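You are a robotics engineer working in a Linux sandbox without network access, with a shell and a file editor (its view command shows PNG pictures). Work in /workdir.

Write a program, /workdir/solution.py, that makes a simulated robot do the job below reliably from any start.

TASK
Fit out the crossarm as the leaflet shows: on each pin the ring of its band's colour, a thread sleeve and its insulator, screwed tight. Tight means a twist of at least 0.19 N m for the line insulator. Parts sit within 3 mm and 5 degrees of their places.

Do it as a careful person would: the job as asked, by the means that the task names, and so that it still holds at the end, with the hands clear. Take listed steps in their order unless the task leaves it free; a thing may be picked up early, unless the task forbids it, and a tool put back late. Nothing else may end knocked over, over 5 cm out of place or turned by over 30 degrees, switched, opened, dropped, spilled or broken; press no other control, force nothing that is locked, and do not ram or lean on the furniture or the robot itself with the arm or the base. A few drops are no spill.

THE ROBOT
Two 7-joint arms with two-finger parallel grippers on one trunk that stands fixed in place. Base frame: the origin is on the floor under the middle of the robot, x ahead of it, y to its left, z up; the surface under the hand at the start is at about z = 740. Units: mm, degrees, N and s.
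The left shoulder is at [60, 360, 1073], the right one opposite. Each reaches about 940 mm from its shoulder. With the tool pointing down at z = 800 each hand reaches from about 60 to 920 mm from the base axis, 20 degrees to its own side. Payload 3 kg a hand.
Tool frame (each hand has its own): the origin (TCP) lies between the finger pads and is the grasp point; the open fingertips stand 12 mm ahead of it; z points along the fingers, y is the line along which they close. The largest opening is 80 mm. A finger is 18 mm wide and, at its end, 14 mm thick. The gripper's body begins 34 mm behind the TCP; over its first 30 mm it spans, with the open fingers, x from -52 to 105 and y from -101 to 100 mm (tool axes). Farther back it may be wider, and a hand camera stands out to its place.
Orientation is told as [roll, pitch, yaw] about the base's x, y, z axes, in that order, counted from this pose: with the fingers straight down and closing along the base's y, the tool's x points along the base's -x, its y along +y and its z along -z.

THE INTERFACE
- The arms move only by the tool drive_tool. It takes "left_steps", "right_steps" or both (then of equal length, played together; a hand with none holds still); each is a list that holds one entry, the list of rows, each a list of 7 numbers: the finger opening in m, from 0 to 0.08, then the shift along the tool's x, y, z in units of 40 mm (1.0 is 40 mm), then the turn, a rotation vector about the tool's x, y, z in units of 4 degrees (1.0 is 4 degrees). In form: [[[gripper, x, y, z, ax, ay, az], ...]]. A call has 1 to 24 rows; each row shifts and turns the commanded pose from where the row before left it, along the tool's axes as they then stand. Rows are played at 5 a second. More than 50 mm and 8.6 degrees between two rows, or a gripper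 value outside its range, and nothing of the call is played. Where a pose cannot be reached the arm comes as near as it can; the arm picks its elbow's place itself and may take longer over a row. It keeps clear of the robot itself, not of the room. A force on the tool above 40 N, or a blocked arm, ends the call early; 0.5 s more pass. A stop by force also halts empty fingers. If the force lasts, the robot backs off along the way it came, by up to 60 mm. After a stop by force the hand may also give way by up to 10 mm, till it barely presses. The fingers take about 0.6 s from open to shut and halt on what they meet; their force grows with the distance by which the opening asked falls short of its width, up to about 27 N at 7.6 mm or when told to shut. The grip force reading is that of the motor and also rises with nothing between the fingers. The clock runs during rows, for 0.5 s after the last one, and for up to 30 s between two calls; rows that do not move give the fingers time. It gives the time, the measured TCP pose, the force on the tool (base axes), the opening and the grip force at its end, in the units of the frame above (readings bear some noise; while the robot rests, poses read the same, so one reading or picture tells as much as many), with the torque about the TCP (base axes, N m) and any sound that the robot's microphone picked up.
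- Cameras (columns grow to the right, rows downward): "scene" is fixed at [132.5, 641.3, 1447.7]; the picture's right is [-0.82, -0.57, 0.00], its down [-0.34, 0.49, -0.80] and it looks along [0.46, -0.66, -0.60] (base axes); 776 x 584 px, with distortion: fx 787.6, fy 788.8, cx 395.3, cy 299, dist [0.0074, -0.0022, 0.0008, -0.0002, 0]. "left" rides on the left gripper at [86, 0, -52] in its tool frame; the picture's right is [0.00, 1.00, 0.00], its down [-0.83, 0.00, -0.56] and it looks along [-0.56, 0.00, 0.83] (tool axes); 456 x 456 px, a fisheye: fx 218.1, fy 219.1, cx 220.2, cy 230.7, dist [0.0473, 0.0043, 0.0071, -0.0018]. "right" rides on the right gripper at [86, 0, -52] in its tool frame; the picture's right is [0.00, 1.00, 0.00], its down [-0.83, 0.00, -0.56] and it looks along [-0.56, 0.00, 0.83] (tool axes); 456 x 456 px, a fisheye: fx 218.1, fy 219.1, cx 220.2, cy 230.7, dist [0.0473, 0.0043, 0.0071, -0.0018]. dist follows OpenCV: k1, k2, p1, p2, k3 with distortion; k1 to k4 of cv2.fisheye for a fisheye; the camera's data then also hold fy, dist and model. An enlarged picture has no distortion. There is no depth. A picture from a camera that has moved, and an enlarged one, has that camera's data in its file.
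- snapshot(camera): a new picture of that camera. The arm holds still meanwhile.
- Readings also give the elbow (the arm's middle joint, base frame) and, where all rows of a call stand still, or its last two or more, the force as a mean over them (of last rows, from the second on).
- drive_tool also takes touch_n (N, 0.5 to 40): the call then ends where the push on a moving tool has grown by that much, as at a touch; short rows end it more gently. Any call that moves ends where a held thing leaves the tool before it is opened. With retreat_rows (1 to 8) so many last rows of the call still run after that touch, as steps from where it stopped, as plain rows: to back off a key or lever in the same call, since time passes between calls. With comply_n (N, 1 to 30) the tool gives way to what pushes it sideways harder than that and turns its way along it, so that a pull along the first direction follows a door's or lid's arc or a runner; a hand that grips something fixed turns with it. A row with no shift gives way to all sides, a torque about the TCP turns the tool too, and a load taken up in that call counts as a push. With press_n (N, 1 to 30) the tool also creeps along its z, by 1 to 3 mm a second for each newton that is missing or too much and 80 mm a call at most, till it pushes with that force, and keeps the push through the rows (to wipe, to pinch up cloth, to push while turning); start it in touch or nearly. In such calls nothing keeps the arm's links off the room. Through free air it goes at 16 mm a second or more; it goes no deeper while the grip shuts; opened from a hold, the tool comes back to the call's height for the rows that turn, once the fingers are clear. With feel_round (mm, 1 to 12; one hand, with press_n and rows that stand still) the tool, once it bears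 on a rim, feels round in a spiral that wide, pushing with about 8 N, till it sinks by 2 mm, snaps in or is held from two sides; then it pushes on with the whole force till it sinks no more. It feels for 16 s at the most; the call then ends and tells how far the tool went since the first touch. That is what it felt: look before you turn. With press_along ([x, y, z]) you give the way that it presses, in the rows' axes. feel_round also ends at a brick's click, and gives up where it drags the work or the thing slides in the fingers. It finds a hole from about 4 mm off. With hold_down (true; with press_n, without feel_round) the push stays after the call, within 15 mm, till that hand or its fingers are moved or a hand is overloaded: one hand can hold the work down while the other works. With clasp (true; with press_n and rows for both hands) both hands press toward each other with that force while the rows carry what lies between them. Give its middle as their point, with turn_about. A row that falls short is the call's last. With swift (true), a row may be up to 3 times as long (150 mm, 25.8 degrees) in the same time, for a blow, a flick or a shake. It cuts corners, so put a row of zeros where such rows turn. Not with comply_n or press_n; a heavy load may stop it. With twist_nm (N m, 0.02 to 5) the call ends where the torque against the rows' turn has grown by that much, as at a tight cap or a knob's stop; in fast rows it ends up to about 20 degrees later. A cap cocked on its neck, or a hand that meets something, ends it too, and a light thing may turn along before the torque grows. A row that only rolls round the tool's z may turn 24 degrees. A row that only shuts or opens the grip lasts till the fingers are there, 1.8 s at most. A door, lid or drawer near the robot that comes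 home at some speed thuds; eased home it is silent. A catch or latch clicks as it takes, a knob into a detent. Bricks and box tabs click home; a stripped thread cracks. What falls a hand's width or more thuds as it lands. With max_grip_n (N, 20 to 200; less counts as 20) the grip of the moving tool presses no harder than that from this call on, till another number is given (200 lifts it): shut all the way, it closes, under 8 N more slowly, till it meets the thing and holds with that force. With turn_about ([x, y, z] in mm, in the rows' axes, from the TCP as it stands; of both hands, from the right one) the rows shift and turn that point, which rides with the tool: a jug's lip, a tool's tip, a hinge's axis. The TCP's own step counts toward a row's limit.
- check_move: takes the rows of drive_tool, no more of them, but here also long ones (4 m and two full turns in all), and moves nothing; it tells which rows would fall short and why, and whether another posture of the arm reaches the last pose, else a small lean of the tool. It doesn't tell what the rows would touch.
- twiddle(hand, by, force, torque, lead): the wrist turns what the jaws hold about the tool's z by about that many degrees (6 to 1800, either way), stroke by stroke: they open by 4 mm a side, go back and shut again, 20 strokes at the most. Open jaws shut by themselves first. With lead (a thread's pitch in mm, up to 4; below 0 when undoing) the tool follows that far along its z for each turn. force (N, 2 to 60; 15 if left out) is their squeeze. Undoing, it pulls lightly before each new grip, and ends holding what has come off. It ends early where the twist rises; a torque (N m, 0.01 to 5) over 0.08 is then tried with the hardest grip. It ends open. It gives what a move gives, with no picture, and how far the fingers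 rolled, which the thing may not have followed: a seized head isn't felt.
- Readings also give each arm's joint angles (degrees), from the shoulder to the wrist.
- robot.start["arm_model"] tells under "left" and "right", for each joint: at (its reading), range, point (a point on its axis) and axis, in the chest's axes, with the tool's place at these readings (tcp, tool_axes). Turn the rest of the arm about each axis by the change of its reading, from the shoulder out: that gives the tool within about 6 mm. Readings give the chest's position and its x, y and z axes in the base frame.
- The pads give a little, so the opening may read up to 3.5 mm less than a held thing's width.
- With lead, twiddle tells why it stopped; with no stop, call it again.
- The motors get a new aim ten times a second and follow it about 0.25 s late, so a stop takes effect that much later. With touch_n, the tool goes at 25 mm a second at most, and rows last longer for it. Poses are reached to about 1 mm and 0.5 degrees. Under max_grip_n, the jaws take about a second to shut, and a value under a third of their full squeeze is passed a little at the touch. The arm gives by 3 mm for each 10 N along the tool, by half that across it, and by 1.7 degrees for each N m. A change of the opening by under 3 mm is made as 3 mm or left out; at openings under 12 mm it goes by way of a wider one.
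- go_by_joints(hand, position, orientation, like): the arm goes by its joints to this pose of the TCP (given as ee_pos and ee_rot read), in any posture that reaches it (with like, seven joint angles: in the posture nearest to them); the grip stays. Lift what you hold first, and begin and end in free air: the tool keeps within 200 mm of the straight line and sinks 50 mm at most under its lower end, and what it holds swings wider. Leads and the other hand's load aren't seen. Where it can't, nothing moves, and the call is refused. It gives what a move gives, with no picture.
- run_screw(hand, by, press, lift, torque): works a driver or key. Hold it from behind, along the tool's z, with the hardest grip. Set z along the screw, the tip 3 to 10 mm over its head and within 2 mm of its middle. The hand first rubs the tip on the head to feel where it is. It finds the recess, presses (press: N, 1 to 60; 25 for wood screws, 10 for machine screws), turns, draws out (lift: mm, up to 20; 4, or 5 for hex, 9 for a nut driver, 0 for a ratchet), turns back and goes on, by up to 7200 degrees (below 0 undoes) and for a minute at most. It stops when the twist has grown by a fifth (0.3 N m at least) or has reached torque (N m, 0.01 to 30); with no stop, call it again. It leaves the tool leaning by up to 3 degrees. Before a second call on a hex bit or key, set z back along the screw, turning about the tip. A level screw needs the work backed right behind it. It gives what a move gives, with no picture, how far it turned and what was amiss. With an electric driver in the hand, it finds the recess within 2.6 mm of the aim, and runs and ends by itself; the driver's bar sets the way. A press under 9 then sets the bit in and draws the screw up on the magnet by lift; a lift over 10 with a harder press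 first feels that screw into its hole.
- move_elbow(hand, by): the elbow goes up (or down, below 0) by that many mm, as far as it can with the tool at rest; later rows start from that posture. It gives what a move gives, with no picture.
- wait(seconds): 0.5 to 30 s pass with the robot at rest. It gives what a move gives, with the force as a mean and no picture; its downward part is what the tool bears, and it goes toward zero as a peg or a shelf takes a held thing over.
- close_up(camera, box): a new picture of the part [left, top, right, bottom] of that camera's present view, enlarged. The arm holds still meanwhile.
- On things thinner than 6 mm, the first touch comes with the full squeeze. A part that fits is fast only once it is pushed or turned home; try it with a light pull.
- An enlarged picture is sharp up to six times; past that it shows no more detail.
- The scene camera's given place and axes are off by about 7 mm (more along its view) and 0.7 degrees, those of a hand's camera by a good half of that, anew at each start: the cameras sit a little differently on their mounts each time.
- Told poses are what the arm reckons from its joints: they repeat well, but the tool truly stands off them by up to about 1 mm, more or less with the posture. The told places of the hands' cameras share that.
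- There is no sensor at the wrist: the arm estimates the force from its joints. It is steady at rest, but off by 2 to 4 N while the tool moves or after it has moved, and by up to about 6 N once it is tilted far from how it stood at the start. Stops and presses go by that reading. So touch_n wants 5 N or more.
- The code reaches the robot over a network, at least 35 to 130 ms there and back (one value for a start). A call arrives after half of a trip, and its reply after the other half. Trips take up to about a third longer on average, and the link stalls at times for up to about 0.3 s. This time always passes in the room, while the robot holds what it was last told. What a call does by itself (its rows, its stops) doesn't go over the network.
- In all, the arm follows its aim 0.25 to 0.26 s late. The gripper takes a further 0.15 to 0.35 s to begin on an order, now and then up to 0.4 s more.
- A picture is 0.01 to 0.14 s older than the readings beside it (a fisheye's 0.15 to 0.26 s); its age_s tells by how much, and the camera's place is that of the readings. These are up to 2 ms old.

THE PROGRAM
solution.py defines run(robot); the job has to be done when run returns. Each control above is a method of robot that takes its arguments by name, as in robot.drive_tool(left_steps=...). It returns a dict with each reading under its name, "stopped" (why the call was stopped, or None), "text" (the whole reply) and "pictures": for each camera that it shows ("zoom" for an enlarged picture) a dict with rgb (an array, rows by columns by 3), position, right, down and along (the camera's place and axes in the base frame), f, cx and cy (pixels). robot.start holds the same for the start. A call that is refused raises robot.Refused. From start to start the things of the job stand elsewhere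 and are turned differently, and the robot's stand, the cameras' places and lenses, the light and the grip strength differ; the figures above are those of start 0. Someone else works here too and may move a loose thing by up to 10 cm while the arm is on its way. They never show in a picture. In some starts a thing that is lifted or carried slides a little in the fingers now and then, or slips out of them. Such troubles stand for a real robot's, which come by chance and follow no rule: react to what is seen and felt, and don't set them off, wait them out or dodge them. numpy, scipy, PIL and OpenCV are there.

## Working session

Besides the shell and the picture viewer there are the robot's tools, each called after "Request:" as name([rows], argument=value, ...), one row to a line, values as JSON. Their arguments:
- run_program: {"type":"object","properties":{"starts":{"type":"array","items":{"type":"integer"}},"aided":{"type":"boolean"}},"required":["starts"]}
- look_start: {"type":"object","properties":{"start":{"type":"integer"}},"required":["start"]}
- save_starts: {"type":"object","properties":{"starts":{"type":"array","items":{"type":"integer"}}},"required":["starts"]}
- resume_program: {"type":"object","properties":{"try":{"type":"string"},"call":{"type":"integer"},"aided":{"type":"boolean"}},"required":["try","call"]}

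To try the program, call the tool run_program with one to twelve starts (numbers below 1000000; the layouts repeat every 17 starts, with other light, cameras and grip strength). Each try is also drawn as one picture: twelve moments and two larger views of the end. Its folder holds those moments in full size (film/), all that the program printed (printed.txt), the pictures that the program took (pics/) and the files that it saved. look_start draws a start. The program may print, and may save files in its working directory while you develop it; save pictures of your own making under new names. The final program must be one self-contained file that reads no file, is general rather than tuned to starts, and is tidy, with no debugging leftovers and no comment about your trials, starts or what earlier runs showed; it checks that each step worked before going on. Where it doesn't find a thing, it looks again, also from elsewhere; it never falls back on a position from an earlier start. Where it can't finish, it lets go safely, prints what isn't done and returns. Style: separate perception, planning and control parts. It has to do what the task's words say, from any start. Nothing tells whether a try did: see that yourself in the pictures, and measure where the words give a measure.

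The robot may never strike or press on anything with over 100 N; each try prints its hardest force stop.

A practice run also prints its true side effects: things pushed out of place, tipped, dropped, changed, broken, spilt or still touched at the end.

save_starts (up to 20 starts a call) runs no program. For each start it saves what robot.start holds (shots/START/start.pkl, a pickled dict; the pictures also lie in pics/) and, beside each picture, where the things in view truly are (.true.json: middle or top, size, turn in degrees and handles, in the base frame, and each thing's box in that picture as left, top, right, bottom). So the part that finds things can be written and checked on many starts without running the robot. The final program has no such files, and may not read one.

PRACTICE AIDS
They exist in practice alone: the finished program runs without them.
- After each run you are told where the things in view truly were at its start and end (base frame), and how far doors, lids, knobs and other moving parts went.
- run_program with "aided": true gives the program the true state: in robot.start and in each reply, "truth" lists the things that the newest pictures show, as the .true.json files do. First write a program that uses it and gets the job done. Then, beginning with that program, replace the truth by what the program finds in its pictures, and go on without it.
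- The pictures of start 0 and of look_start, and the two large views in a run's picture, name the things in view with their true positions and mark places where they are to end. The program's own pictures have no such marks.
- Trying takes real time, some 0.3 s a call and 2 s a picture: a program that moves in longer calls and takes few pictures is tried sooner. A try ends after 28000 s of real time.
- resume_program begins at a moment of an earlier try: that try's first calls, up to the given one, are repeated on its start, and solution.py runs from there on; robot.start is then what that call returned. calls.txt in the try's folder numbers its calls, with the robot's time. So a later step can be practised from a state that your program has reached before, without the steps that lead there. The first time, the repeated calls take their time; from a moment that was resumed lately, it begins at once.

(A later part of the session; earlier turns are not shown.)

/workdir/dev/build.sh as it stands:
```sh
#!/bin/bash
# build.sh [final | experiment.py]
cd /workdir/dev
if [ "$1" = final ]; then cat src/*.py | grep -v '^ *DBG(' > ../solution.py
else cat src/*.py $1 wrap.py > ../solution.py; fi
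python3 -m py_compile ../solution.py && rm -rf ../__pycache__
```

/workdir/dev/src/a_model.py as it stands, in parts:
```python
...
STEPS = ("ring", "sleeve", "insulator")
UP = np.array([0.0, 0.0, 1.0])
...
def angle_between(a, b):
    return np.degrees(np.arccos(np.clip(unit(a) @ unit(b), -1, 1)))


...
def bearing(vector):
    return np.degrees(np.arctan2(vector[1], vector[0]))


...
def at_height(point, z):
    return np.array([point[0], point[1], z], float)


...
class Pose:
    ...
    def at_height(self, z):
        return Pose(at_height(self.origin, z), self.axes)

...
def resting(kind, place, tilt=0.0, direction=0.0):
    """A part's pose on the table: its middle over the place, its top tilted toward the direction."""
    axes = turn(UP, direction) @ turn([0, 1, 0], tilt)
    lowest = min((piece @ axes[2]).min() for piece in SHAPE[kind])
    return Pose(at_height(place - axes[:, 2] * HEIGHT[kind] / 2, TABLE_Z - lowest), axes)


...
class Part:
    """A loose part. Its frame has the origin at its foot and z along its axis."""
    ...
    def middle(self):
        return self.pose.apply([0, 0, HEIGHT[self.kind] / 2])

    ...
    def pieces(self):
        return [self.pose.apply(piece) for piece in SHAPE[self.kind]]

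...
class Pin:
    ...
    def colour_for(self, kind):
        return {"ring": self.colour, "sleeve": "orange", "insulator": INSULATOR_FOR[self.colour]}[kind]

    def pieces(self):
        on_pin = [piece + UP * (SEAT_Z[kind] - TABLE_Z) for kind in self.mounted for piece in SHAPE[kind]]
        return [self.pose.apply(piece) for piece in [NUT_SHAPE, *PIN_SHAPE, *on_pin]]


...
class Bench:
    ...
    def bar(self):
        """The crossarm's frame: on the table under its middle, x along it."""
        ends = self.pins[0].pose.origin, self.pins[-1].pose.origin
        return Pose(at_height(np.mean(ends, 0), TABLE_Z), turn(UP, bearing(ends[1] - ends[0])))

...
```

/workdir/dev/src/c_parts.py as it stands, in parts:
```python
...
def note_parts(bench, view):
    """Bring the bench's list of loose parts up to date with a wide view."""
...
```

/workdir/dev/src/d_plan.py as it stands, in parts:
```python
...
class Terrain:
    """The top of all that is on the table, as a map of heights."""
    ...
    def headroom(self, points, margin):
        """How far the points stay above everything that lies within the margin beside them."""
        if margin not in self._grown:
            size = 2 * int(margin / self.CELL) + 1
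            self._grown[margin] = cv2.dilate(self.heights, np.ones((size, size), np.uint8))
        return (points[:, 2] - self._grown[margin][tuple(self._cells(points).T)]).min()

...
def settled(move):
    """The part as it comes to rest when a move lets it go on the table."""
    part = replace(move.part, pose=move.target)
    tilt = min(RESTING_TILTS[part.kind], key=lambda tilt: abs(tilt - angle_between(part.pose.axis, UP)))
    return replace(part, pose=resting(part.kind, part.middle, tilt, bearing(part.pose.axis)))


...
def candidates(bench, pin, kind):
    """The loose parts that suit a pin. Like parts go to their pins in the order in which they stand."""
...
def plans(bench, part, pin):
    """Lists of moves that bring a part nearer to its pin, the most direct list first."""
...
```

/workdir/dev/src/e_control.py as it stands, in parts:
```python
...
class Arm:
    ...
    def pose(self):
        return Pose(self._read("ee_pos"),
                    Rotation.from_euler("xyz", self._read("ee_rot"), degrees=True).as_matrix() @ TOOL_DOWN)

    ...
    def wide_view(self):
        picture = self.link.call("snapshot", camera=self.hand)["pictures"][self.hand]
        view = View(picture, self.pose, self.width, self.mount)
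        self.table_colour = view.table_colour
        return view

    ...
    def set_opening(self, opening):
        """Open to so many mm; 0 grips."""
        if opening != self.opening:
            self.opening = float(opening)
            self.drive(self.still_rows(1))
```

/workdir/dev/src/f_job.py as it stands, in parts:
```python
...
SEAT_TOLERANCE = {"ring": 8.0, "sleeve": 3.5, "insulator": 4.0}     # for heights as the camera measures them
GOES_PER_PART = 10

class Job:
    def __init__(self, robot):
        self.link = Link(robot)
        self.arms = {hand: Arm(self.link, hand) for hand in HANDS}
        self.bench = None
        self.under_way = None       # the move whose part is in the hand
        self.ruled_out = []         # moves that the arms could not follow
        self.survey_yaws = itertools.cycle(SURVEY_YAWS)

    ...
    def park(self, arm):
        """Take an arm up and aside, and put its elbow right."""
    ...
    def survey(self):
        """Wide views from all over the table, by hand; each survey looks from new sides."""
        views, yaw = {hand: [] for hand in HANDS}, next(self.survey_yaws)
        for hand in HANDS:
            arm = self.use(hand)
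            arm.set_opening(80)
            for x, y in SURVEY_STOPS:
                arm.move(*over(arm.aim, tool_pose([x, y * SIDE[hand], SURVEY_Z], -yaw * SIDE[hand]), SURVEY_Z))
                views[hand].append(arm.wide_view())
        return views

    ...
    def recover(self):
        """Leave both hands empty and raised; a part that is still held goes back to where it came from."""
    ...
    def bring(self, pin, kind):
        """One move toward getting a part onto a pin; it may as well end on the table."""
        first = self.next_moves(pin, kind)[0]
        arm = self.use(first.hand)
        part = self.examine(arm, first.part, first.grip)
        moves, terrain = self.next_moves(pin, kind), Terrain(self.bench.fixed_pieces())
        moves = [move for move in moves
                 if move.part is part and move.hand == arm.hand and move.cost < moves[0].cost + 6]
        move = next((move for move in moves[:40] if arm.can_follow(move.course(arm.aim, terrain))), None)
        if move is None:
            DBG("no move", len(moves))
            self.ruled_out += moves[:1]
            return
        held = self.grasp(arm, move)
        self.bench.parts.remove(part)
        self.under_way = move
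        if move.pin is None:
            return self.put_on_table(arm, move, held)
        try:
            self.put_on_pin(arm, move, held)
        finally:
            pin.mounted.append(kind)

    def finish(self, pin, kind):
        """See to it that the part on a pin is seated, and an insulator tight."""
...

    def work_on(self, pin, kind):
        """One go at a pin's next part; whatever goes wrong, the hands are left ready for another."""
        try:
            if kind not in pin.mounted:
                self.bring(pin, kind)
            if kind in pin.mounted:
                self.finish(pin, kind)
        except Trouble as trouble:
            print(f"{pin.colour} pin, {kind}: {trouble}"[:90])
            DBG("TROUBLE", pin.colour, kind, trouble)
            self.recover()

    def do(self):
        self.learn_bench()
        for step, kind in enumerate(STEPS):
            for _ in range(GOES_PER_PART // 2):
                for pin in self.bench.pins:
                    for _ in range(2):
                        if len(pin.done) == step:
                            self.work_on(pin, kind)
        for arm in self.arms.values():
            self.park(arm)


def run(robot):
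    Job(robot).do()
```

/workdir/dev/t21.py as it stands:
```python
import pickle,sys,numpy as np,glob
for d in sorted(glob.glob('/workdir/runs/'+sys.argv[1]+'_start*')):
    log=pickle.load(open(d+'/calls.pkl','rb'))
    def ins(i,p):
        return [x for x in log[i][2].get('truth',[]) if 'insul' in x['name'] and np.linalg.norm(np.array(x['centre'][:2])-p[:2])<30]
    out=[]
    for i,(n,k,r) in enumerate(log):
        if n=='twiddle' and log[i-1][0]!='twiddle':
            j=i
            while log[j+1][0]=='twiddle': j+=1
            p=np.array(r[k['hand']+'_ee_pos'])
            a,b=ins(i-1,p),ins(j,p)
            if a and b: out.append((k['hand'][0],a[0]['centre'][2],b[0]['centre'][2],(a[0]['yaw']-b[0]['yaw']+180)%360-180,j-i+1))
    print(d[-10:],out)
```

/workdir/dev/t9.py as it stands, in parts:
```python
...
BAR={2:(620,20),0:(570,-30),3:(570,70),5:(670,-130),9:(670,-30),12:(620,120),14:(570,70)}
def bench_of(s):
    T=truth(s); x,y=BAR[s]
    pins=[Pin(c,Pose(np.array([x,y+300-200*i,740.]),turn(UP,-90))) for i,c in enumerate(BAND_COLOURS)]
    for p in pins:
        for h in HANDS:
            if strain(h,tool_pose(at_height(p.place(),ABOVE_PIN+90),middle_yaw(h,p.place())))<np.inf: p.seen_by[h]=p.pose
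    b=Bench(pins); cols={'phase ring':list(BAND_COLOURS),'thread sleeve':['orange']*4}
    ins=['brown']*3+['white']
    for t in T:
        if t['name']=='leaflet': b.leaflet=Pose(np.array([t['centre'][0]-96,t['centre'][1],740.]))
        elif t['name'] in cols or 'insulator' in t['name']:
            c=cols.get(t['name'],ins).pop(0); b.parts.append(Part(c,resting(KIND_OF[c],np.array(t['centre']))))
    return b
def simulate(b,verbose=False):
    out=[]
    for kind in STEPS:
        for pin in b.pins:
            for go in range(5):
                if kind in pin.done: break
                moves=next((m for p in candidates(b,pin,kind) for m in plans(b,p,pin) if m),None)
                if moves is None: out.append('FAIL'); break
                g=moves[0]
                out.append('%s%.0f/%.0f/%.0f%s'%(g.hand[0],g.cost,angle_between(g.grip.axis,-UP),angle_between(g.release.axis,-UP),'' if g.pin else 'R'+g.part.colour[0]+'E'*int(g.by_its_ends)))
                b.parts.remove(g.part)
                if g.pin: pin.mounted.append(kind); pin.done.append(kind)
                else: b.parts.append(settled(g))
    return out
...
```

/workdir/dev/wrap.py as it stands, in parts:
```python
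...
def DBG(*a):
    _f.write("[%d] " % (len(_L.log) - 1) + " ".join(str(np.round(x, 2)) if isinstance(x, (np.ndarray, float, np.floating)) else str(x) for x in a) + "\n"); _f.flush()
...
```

```bash
cd /workdir/dev; cat > t30.py <<'E'
from t9 import *
rng=np.random.default_rng(int(sys.argv[1]))
T0=time.time()
while time.time()-T0<float(sys.argv[2]):
    s=rng.choice(list(BAR)); b=bench_of(s)
    kind,tilt=[('sleeve',90),('sleeve',90),('sleeve',90),('insulator',104),('insulator',104),('ring',90),('sleeve',180)][rng.integers(7)]
    step=STEPS.index(kind); pin=b.pins[rng.integers(4)]
    for p in b.pins:
        p.done=list(STEPS[:step+(b.pins.index(p)<b.pins.index(pin))]); p.mounted=list(p.done)
    b.parts=[p for p in b.parts if STEPS.index(p.kind)>step]
    while True:
        place=at_height(pin.place(),0)+[rng.uniform(-250,200),np.clip(rng.normal(0,170),-300,300),0]
        part=Part(pin.colour_for(kind),resting(kind,place,tilt,rng.uniform(0,360)))
        if Terrain(b.pieces()).headroom(at_height(place,741)+np.vstack(part.pieces())*[1,1,0]-place*[1,1,0],0)>0: break
    b.parts.append(part); out=[]; t0=time.time(); d0=(part.middle-b.bar.origin)[:2].round(),round(bearing(part.pose.axis)),round(b.leaflet.origin[0]-part.middle[0]) if b.leaflet else None
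    for go in range(4):
        moves=next((m for p in candidates(b,pin,kind) for m in plans(b,p,pin) if m),None)
        if moves is None: out.append('FAIL'); break
        g=moves[0]
        out.append('%s%.0f/%.0f/%.0f%s'%(g.hand[0],g.cost,angle_between(g.grip.axis,-UP),angle_between(g.release.axis,-UP),'' if g.pin else 'R'+g.part.colour[0]+'E'*int(g.by_its_ends)))
        b.parts.remove(g.part)
        if g.pin: break
        b.parts.append(settled(g))
    print(s,kind,tilt,pin.colour,*d0,' '.join(out),round(time.time()-t0),flush=True)
E
(timeout 560 python3 t30.py 1 400 > /tmp/a.txt &); timeout 560 python3 t30.py 2 400 > /tmp/b.txt; sleep 20; cat /tmp/a.txt /tmp/b.txt | wc -l; cat /tmp/a.txt /tmp/b.txt | sort -k2,3 | cut -c1-130 | head -70
```

```text
263
0 insulator 104 blue [-195. -588.] 48 393 r12/50/54 0
0 insulator 104 blue [-225. -277.] -158 423 l18/0/0Rw r12/30/74 2
0 insulator 104 green [ 88. -26.] -138 110 FAIL 0
0 insulator 104 green [-182.   44.] -119 380 l12/50/54 0
0 insulator 104 green [-202.   76.] 137 400 r12/50/54 0
0 insulator 104 green [171. 231.] 52 27 FAIL 0
0 insulator 104 red [ -88. -337.] 31 286 FAIL 0
0 insulator 104 red [ 108. -168.] -56 90 FAIL 0
0 insulator 104 red [-123.  -61.] -119 321 l12/50/54 0
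0 insulator 104 red [-148.  200.] -160 346 r12/50/54 0
0 insulator 104 red [-239.   52.] -29 437 l12/40/64 0
12 insulator 104 blue [-141. -189.] 141 335 r12/50/54 0
12 insulator 104 green [-161.  237.] 119 355 l14/30/74 0
12 insulator 104 red [  72. -292.] 152 122 FAIL 0
12 insulator 104 red [-137.  -45.] -19 331 l14/20/84 0
12 insulator 104 red [-183. -219.] 159 377 r12/50/54 0
12 insulator 104 red [-191.  -31.] -30 385 l13/30/74 0
12 insulator 104 yellow [-118.  380.] -138 312 l13/30/74 0
12 insulator 104 yellow [-200.  493.] 24 394 l12/50/54 0
12 insulator 104 yellow [-205.  180.] 55 399 l12/50/54 0
12 insulator 104 yellow [125. 243.] -62 69 l14/10/94 0
14 insulator 104 blue [-238. -205.] -90 None l18/0/0Rw r13/30/74 1
14 insulator 104 green [-84.  36.] -172 None r12/50/54 0
14 insulator 104 red [ -95. -400.] 25 None r14/10/94 0
14 insulator 104 yellow [ 85. 270.] -108 None FAIL 0
14 insulator 104 yellow [-137.  426.] -61 None l13/20/84 0
2 insulator 104 blue [ -19. -510.] -116 217 r13/30/74 0
2 insulator 104 blue [ -62. -406.] -26 260 FAIL 0
2 insulator 104 blue [ 159. -315.] 64 39 r14/10/94 0
2 insulator 104 blue [-199. -424.] 33 397 r12/40/64 0
2 insulator 104 blue [-235. -396.] -117 433 r18/30/74 1
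2 insulator 104 green [80. -4.] 175 118 r27/0/0Rb r12/50/54 1
2 insulator 104 red [ -72. -116.] 94 270 FAIL 0
2 insulator 104 red [ 104. -148.] -119 94 FAIL 0
2 insulator 104 red [116.  31.] 98 82 FAIL 0
2 insulator 104 yellow [-243.  262.] -38 441 l12/50/54 0
2 insulator 104 yellow [-249.  385.] -118 447 r20/20/20Rb l12/50/54 1
3 insulator 104 blue [ -88. -321.] 137 274 r12/50/54 0
3 insulator 104 blue [ 116. -287.] -51 70 FAIL 0
3 insulator 104 blue [-148. -379.] 125 334 r15/50/54 0
3 insulator 104 blue [-177. -531.] -131 363 r17/30/74 0
3 insulator 104 green [-125.  -47.] 78 311 r14/10/94 0
3 insulator 104 green [-154.   16.] 100 340 r12/50/54 0
3 insulator 104 green [-194.  122.] -52 380 l12/30/74 0
3 insulator 104 green [-230.   67.] -75 416 l12/50/54 0
3 insulator 104 green [-70. 321.] 53 256 FAIL 0
3 insulator 104 yellow [-137.  468.] 172 323 l16/20/84 0
3 insulator 104 yellow [-158.   93.] -164 344 l15/10/94 0
3 insulator 104 yellow [-188.  438.] -167 374 FAIL 0
3 insulator 104 yellow [-210.  436.] -174 396 FAIL 0
5 insulator 104 blue [  47. -486.] -71 None r14/10/94 0
5 insulator 104 blue [ -67. -529.] -142 None r13/30/74 0
5 insulator 104 blue [ -85. -265.] -19 None FAIL 0
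5 insulator 104 blue [-185. -522.] 112 None r12/50/54 0
5 insulator 104 blue [-239. -415.] -13 None r12/50/54 0
5 insulator 104 green [-164.    1.] 65 None r13/20/84 0
5 insulator 104 red [  95. -148.] 71 None FAIL 0
5 insulator 104 red [ -98. -176.] 86 None r19/0/0Rb r12/50/54 1
5 insulator 104 red [181. 110.] -1 None FAIL 0
5 insulator 104 yellow [-151.  206.] -68 None l14/10/94 0
5 insulator 104 yellow [-204.  213.] -52 None l12/50/54 0
5 insulator 104 yellow [-221.  163.] 76 None l12/30/74 0
9 insulator 104 blue [  24. -419.] 142 None r20/0/0Rw r12/50/54 1
9 insulator 104 blue [ 123. -483.] -111 None r13/30/74 0
9 insulator 104 blue [ 165. -247.] -148 None FAIL 0
9 insulator 104 blue [-140. -235.] 144 None r12/50/54 0
9 insulator 104 red [  99. -272.] -27 None r15/10/94 0
9 insulator 104 red [ 96. 200.] 16 None l19/0/0Rb r13/30/74 0
9 insulator 104 red [-179. -135.] 56 None r13/20/84 0
9 insulator 104 red [-198.    7.] 43 None r12/30/74 0
```

```bash
cd /workdir/dev; python3 - <<'E'
s=open('src/f_job.py').read()
s=s.replace('''        finally:
            pin.mounted.append(kind)
''','''        finally:
            if np.linalg.norm((arm.pose.origin - pin.place())[:2]) < 40:
                pin.mounted.append(kind)
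''')
i=s.index('    def work_on(')
s=s[:i]+'''    def work_on(self, pin, kind):
        if kind not in pin.mounted:
            self.bring(pin, kind)
        if kind in pin.mounted:
            self.finish(pin, kind)

    def stand_clear(self):
        for arm in self.arms.values():
            self.park(arm)

    def attempt(self, action, *arguments):
        """Do something, after clearing up whatever went wrong before. Tells whether it went well."""
        try:
            if self.upset:
                self.recover()
            self.upset = False
            action(*arguments)
        except (Trouble, ValueError, cv2.error) as trouble:
            print(f"setback: {trouble}"[:80])
            DBG("TROUBLE", action.__name__, [getattr(a, "colour", a) for a in arguments], trouble, "" if isinstance(trouble, Trouble) else _tb.format_exc())
            self.upset = True
        return not self.upset

    def do(self):
        """Returns what is left undone."""
        if any(self.attempt(self.learn_bench) for _ in range(3)):
            for (step, kind), _, pin in itertools.product(enumerate(STEPS), range(ROUNDS), self.bench.pins):
                for _ in range(GOES_PER_ROUND):
                    if len(pin.done) == step:
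                        self.attempt(self.work_on, pin, kind)
            undone = [f"the {kind} on the {pin.colour} pin"
                      for kind in STEPS for pin in self.bench.pins if kind not in pin.done]
        else:
            undone = ["all of it"]
        any(self.attempt(self.stand_clear) for _ in range(3))
        return undone


def run(robot):
    undone = Job(robot).do()
    print("not done: " + ", ".join(undone) if undone else "done")
'''
s=s.replace("GOES_PER_PART = 10","ROUNDS, GOES_PER_ROUND = 4, 3")
s=s.replace('''        self.bench = None
''','''        self.bench, self.upset = None, False
''')
s=s.replace('''                arm.set_opening(80)
                note_parts(self.bench, arm.wide_view())
''','''                arm.set_opening(80)
                if self.bench:
                    note_parts(self.bench, arm.wide_view())
''')
open('src/f_job.py','w').write(s)
E
./build.sh
```

```text
(no output)
```

Request:
run_program(starts=[1,9,6,7], aided=true)

```text
start 1: the program ran to its end; ended at 917 s after 306 calls; force stops 0; side effects: none; picture: runs/021_start1/film.png
truly, at the start (base frame, mm): phase ring middle [414.0, 56.0, 748.0], turned -143.0 degrees; thread sleeve middle [679.0, 300.0, 755.0], turned 117.0 degrees; phase ring middle [616.0, 105.0, 748.0], turned 43.0 degrees; thread sleeve middle [499.0, 249.0, 755.0], turned 26.0 degrees; phase ring middle [481.0, 123.0, 748.0], turned 12.0 degrees; thread sleeve middle [508.0, 59.0, 755.0], turned 160.0 degrees; phase ring middle [625.0, 173.0, 748.0], turned 148.0 degrees; thread sleeve middle [688.0, 9.0, 755.0], turned 19.0 degrees; line insulator middle [836.0, 462.0, 782.0], turned -115.0 degrees; line insulator middle [369.0, -96.0,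 782.0], turned 11.0 degrees; line insulator middle [764.0, -238.0, 782.0], turned 164.0 degrees; line insulator middle [358.0, 339.0, 782.0], turned -13.0 degrees
truly, at the end (base frame, mm): phase ring middle [571.0, 220.0, 806.0], turned -11.0 degrees; phase ring middle [570.0, 19.0, 806.0], turned -52.0 degrees; phase ring middle [570.0, -180.0, 806.0], turned -5.0 degrees; thread sleeve middle [570.0, -180.0, 867.0], turned 50.0 degrees; line insulator middle [570.0, 420.0, 866.0], turned -154.0 degrees; line insulator middle [570.0, 220.0, 866.0], turned 53.0 degrees; line insulator middle [570.0, 20.0, 866.0], turned -179.0 degrees; line insulator middle [570.0, -180.0, 866.0], turned -55.0 degrees
done

start 9: the program ran to its end; ended at 909 s after 348 calls; force stops 1, the hardest at 40 N; side effects: none; picture: runs/021_start9/film.png
truly, at the start (base frame, mm): phase ring middle [491.0, -72.0, 748.0], turned -116.0 degrees; thread sleeve middle [752.0, -258.0, 755.0], turned 50.0 degrees; phase ring middle [805.0, -46.0, 748.0], turned 179.0 degrees; thread sleeve middle [610.0, -86.0, 755.0], turned 125.0 degrees; phase ring middle [632.0, 77.0, 748.0], turned 17.0 degrees; thread sleeve middle [566.0, -93.0, 755.0], turned 18.0 degrees; phase ring middle [612.0, -325.0, 748.0], turned 62.0 degrees; thread sleeve middle [711.0, -105.0, 755.0], turned 12.0 degrees; line insulator middle [834.0, 281.0, 782.0], turned -82.0 degrees; line insulator middle [787.0, -163.0, 782.0], turned -11.0 degrees; line insulator middle [737.0, -355.0, 782.0], turned 131.0 degrees; line insulator middle [747.0, 53.0, 782.0], turned 129.0 degrees
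truly, at the end (base frame, mm): phase ring middle [670.0, 270.0, 806.0], turned -131.0 degrees; thread sleeve middle [670.0, -330.0, 867.0], turned 64.0 degrees; phase ring middle [671.0, 70.0, 806.0], turned 158.0 degrees; phase ring middle [670.0, -131.0, 806.0], turned 94.0 degrees; thread sleeve middle [671.0, 70.0, 867.0], turned 2.0 degrees; phase ring middle [670.0, -330.0, 806.0], turned 128.0 degrees; thread sleeve middle [670.0, -130.0, 867.0], turned 73.0 degrees; line insulator middle [670.0, 270.0, 866.0], turned -112.0 degrees; line insulator middle [670.0, 70.0, 866.0], turned 31.0 degrees; line insulator middle [670.0, -130.0, 866.0], turned -175.0 degrees; line insulator middle [670.0, -330.0, 866.0], turned -29.0 degrees
setback: the insulator is not home yet
setback: the fingers did not get the insulator
done

start 6: the program ran to its end; ended at 897 s after 318 calls; force stops 0; side effects: none; picture: runs/021_start6/film.png
truly, at the start (base frame, mm): phase ring middle [461.0, 228.0, 748.0], turned -36.0 degrees; thread sleeve middle [527.0, -18.0, 755.0], turned 86.0 degrees; phase ring middle [735.0, 115.0, 748.0], turned -64.0 degrees; thread sleeve middle [497.0, 155.0, 755.0], turned -163.0 degrees; phase ring middle [715.0, -31.0, 748.0], turned 130.0 degrees; thread sleeve middle [671.0, 108.0, 755.0], turned 87.0 degrees; phase ring middle [577.0, 95.0, 748.0], turned 108.0 degrees; thread sleeve middle [465.0, -260.0, 755.0], turned -39.0 degrees; line insulator middle [727.0, 328.0, 782.0], turned -151.0 degrees; line insulator middle [737.0, -173.0, 782.0], turned -32.0 degrees; line insulator middle [751.0, -337.0, 782.0], turned 77.0 degrees; line insulator middle [736.0, 208.0, 782.0], turned -90.0 degrees
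truly, at the end (base frame, mm): phase ring middle [620.0, 320.0, 806.0], turned -34.0 degrees; phase ring middle [620.0, 120.0, 806.0], turned 24.0 degrees; phase ring middle [620.0, -80.0, 806.0], turned -143.0 degrees; phase ring middle [620.0, -280.0, 806.0], turned 159.0 degrees; line insulator middle [620.0, 320.0, 866.0], turned -152.0 degrees; line insulator middle [620.0, 120.0, 866.0], turned -6.0 degrees; line insulator middle [620.0, -80.0, 866.0], turned 102.0 degrees; line insulator middle [620.0, -280.0, 866.0], turned 152.0 degrees
done

start 7: the program ran to its end; ended at 865 s after 320 calls; force stops 0; side effects: none; picture: runs/021_start7/film.png
truly, at the start (base frame, mm): phase ring middle [476.0, 7.0, 748.0], turned -112.0 degrees; thread sleeve middle [668.0, 218.0, 755.0], turned -163.0 degrees; phase ring middle [709.0, 95.0, 748.0], turned -20.0 degrees; thread sleeve middle [437.0, 195.0, 755.0], turned -33.0 degrees; phase ring middle [552.0, 118.0, 748.0], turned 82.0 degrees; thread sleeve middle [749.0, -82.0, 755.0], turned 28.0 degrees; phase ring middle [544.0, -34.0, 748.0], turned 179.0 degrees; thread sleeve middle [600.0, -407.0, 755.0], turned 27.0 degrees; line insulator middle [685.0, 363.0, 782.0], turned 136.0 degrees; line insulator middle [486.0, -250.0, 782.0], turned -106.0 degrees; line insulator middle [752.0, -392.0, 782.0], turned 154.0 degrees; line insulator middle [755.0, 203.0, 782.0], turned 100.0 degrees
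truly, at the end (base frame, mm): phase ring middle [621.0, 270.0, 806.0], turned -107.0 degrees; thread sleeve middle [620.0, 270.0, 867.0], turned 123.0 degrees; phase ring middle [620.0, 71.0, 806.0], turned 53.0 degrees; thread sleeve middle [620.0, 70.0, 867.0], turned -32.0 degrees; phase ring middle [620.0, -129.0, 806.0], turned 1.0 degrees; thread sleeve middle [620.0, -130.0, 867.0], turned 104.0 degrees; phase ring middle [621.0, -330.0, 806.0], turned -141.0 degrees; line insulator middle [620.0, 270.0, 866.0], turned 152.0 degrees; line insulator middle [620.0, 70.0, 866.0], turned -84.0 degrees; line insulator middle [620.0, -130.0, 866.0], turned 177.0 degrees; line insulator middle [620.0, -330.0, 866.0], turned 24.0 degrees
done
```

```bash
cd /workdir/dev && ls && wc -l src/*.py && cat build.sh && python3 t21.py 021 && grep -h -E "MOVED|check|TROUBLE|drawn up" ../runs/021_start*/debug.txt | head -50
```

```text
build.sh
e1.py
e2.py
e3.py
e4.py
e5.py
e6.py
e7.py
e8.py
exp_head.py
exp_slip.py
exp_thread.py
exp_thread2.py
exp_tight.py
holds_017.pkl
lib0.py
mk_holds.py
mont.py
rp.py
src
src_v1
t1.py
t10.py
t2.py
t20.py
t21.py
t22.py
t23.py
t24.py
t25.py
t26.py
t27.py
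t28.py
t29.py
t3.py
t30.py
t4.py
t5.py
t6.py
t7.py
t8.py
t9.py
truth.py
vis.py
wrap.py
x1.py
x2.py
x3.py
  245 src/a_model.py
  258 src/b_view.py
  128 src/c_edges.py
  156 src/c_parts.py
  381 src/d_plan.py
  205 src/e_control.py
  370 src/f_job.py
 1743 total
#!/bin/bash
# build.sh [final | experiment.py]
cd /workdir/dev
if [ "$1" = final ]; then cat src/*.py | grep -v '^ *DBG(' > ../solution.py
else cat src/*.py $1 wrap.py > ../solution.py; fi
python3 -m py_compile ../solution.py && rm -rf ../__pycache__
021_start1 [('l', 878.0, 866.0, -4.0, 2), ('l', 878.0, 866.0, 0.0, 2), ('r', 878.0, 866.0, 0.0, 2), ('r', 878.0, 866.0, -3.0, 2)]
021_start6 [('l', 878.0, 866.0, -2.0, 2), ('r', 878.0, 866.0, -2.0, 2), ('r', 878.0, 866.0, -2.0, 2), ('r', 878.0, 866.0, -2.0, 2)]
021_start7 [('l', 878.0, 866.0, -2.0, 2), ('r', 878.0, 866.0, -4.0, 2), ('r', 878.0, 866.0, -4.0, 2), ('r', 878.0, 866.0, 0.0, 1)]
021_start9 [('l', 878.0, 866.0, 0.0, 2), ('r', 878.0, 870.0, -28.0, 2), ('r', 870.0, 866.0, 27.0, 1), ('r', 878.0, 866.0, -3.0, 2), ('r', 878.0, 866.0, -2.0, 2)]
[241] drawn up True 10.5
[269] TROUBLE work_on ['green', 'insulator'] the insulator is not home yet 
[280] drawn up True 0.1
[317] TROUBLE work_on ['blue', 'insulator'] the fingers did not get the insulator 
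```

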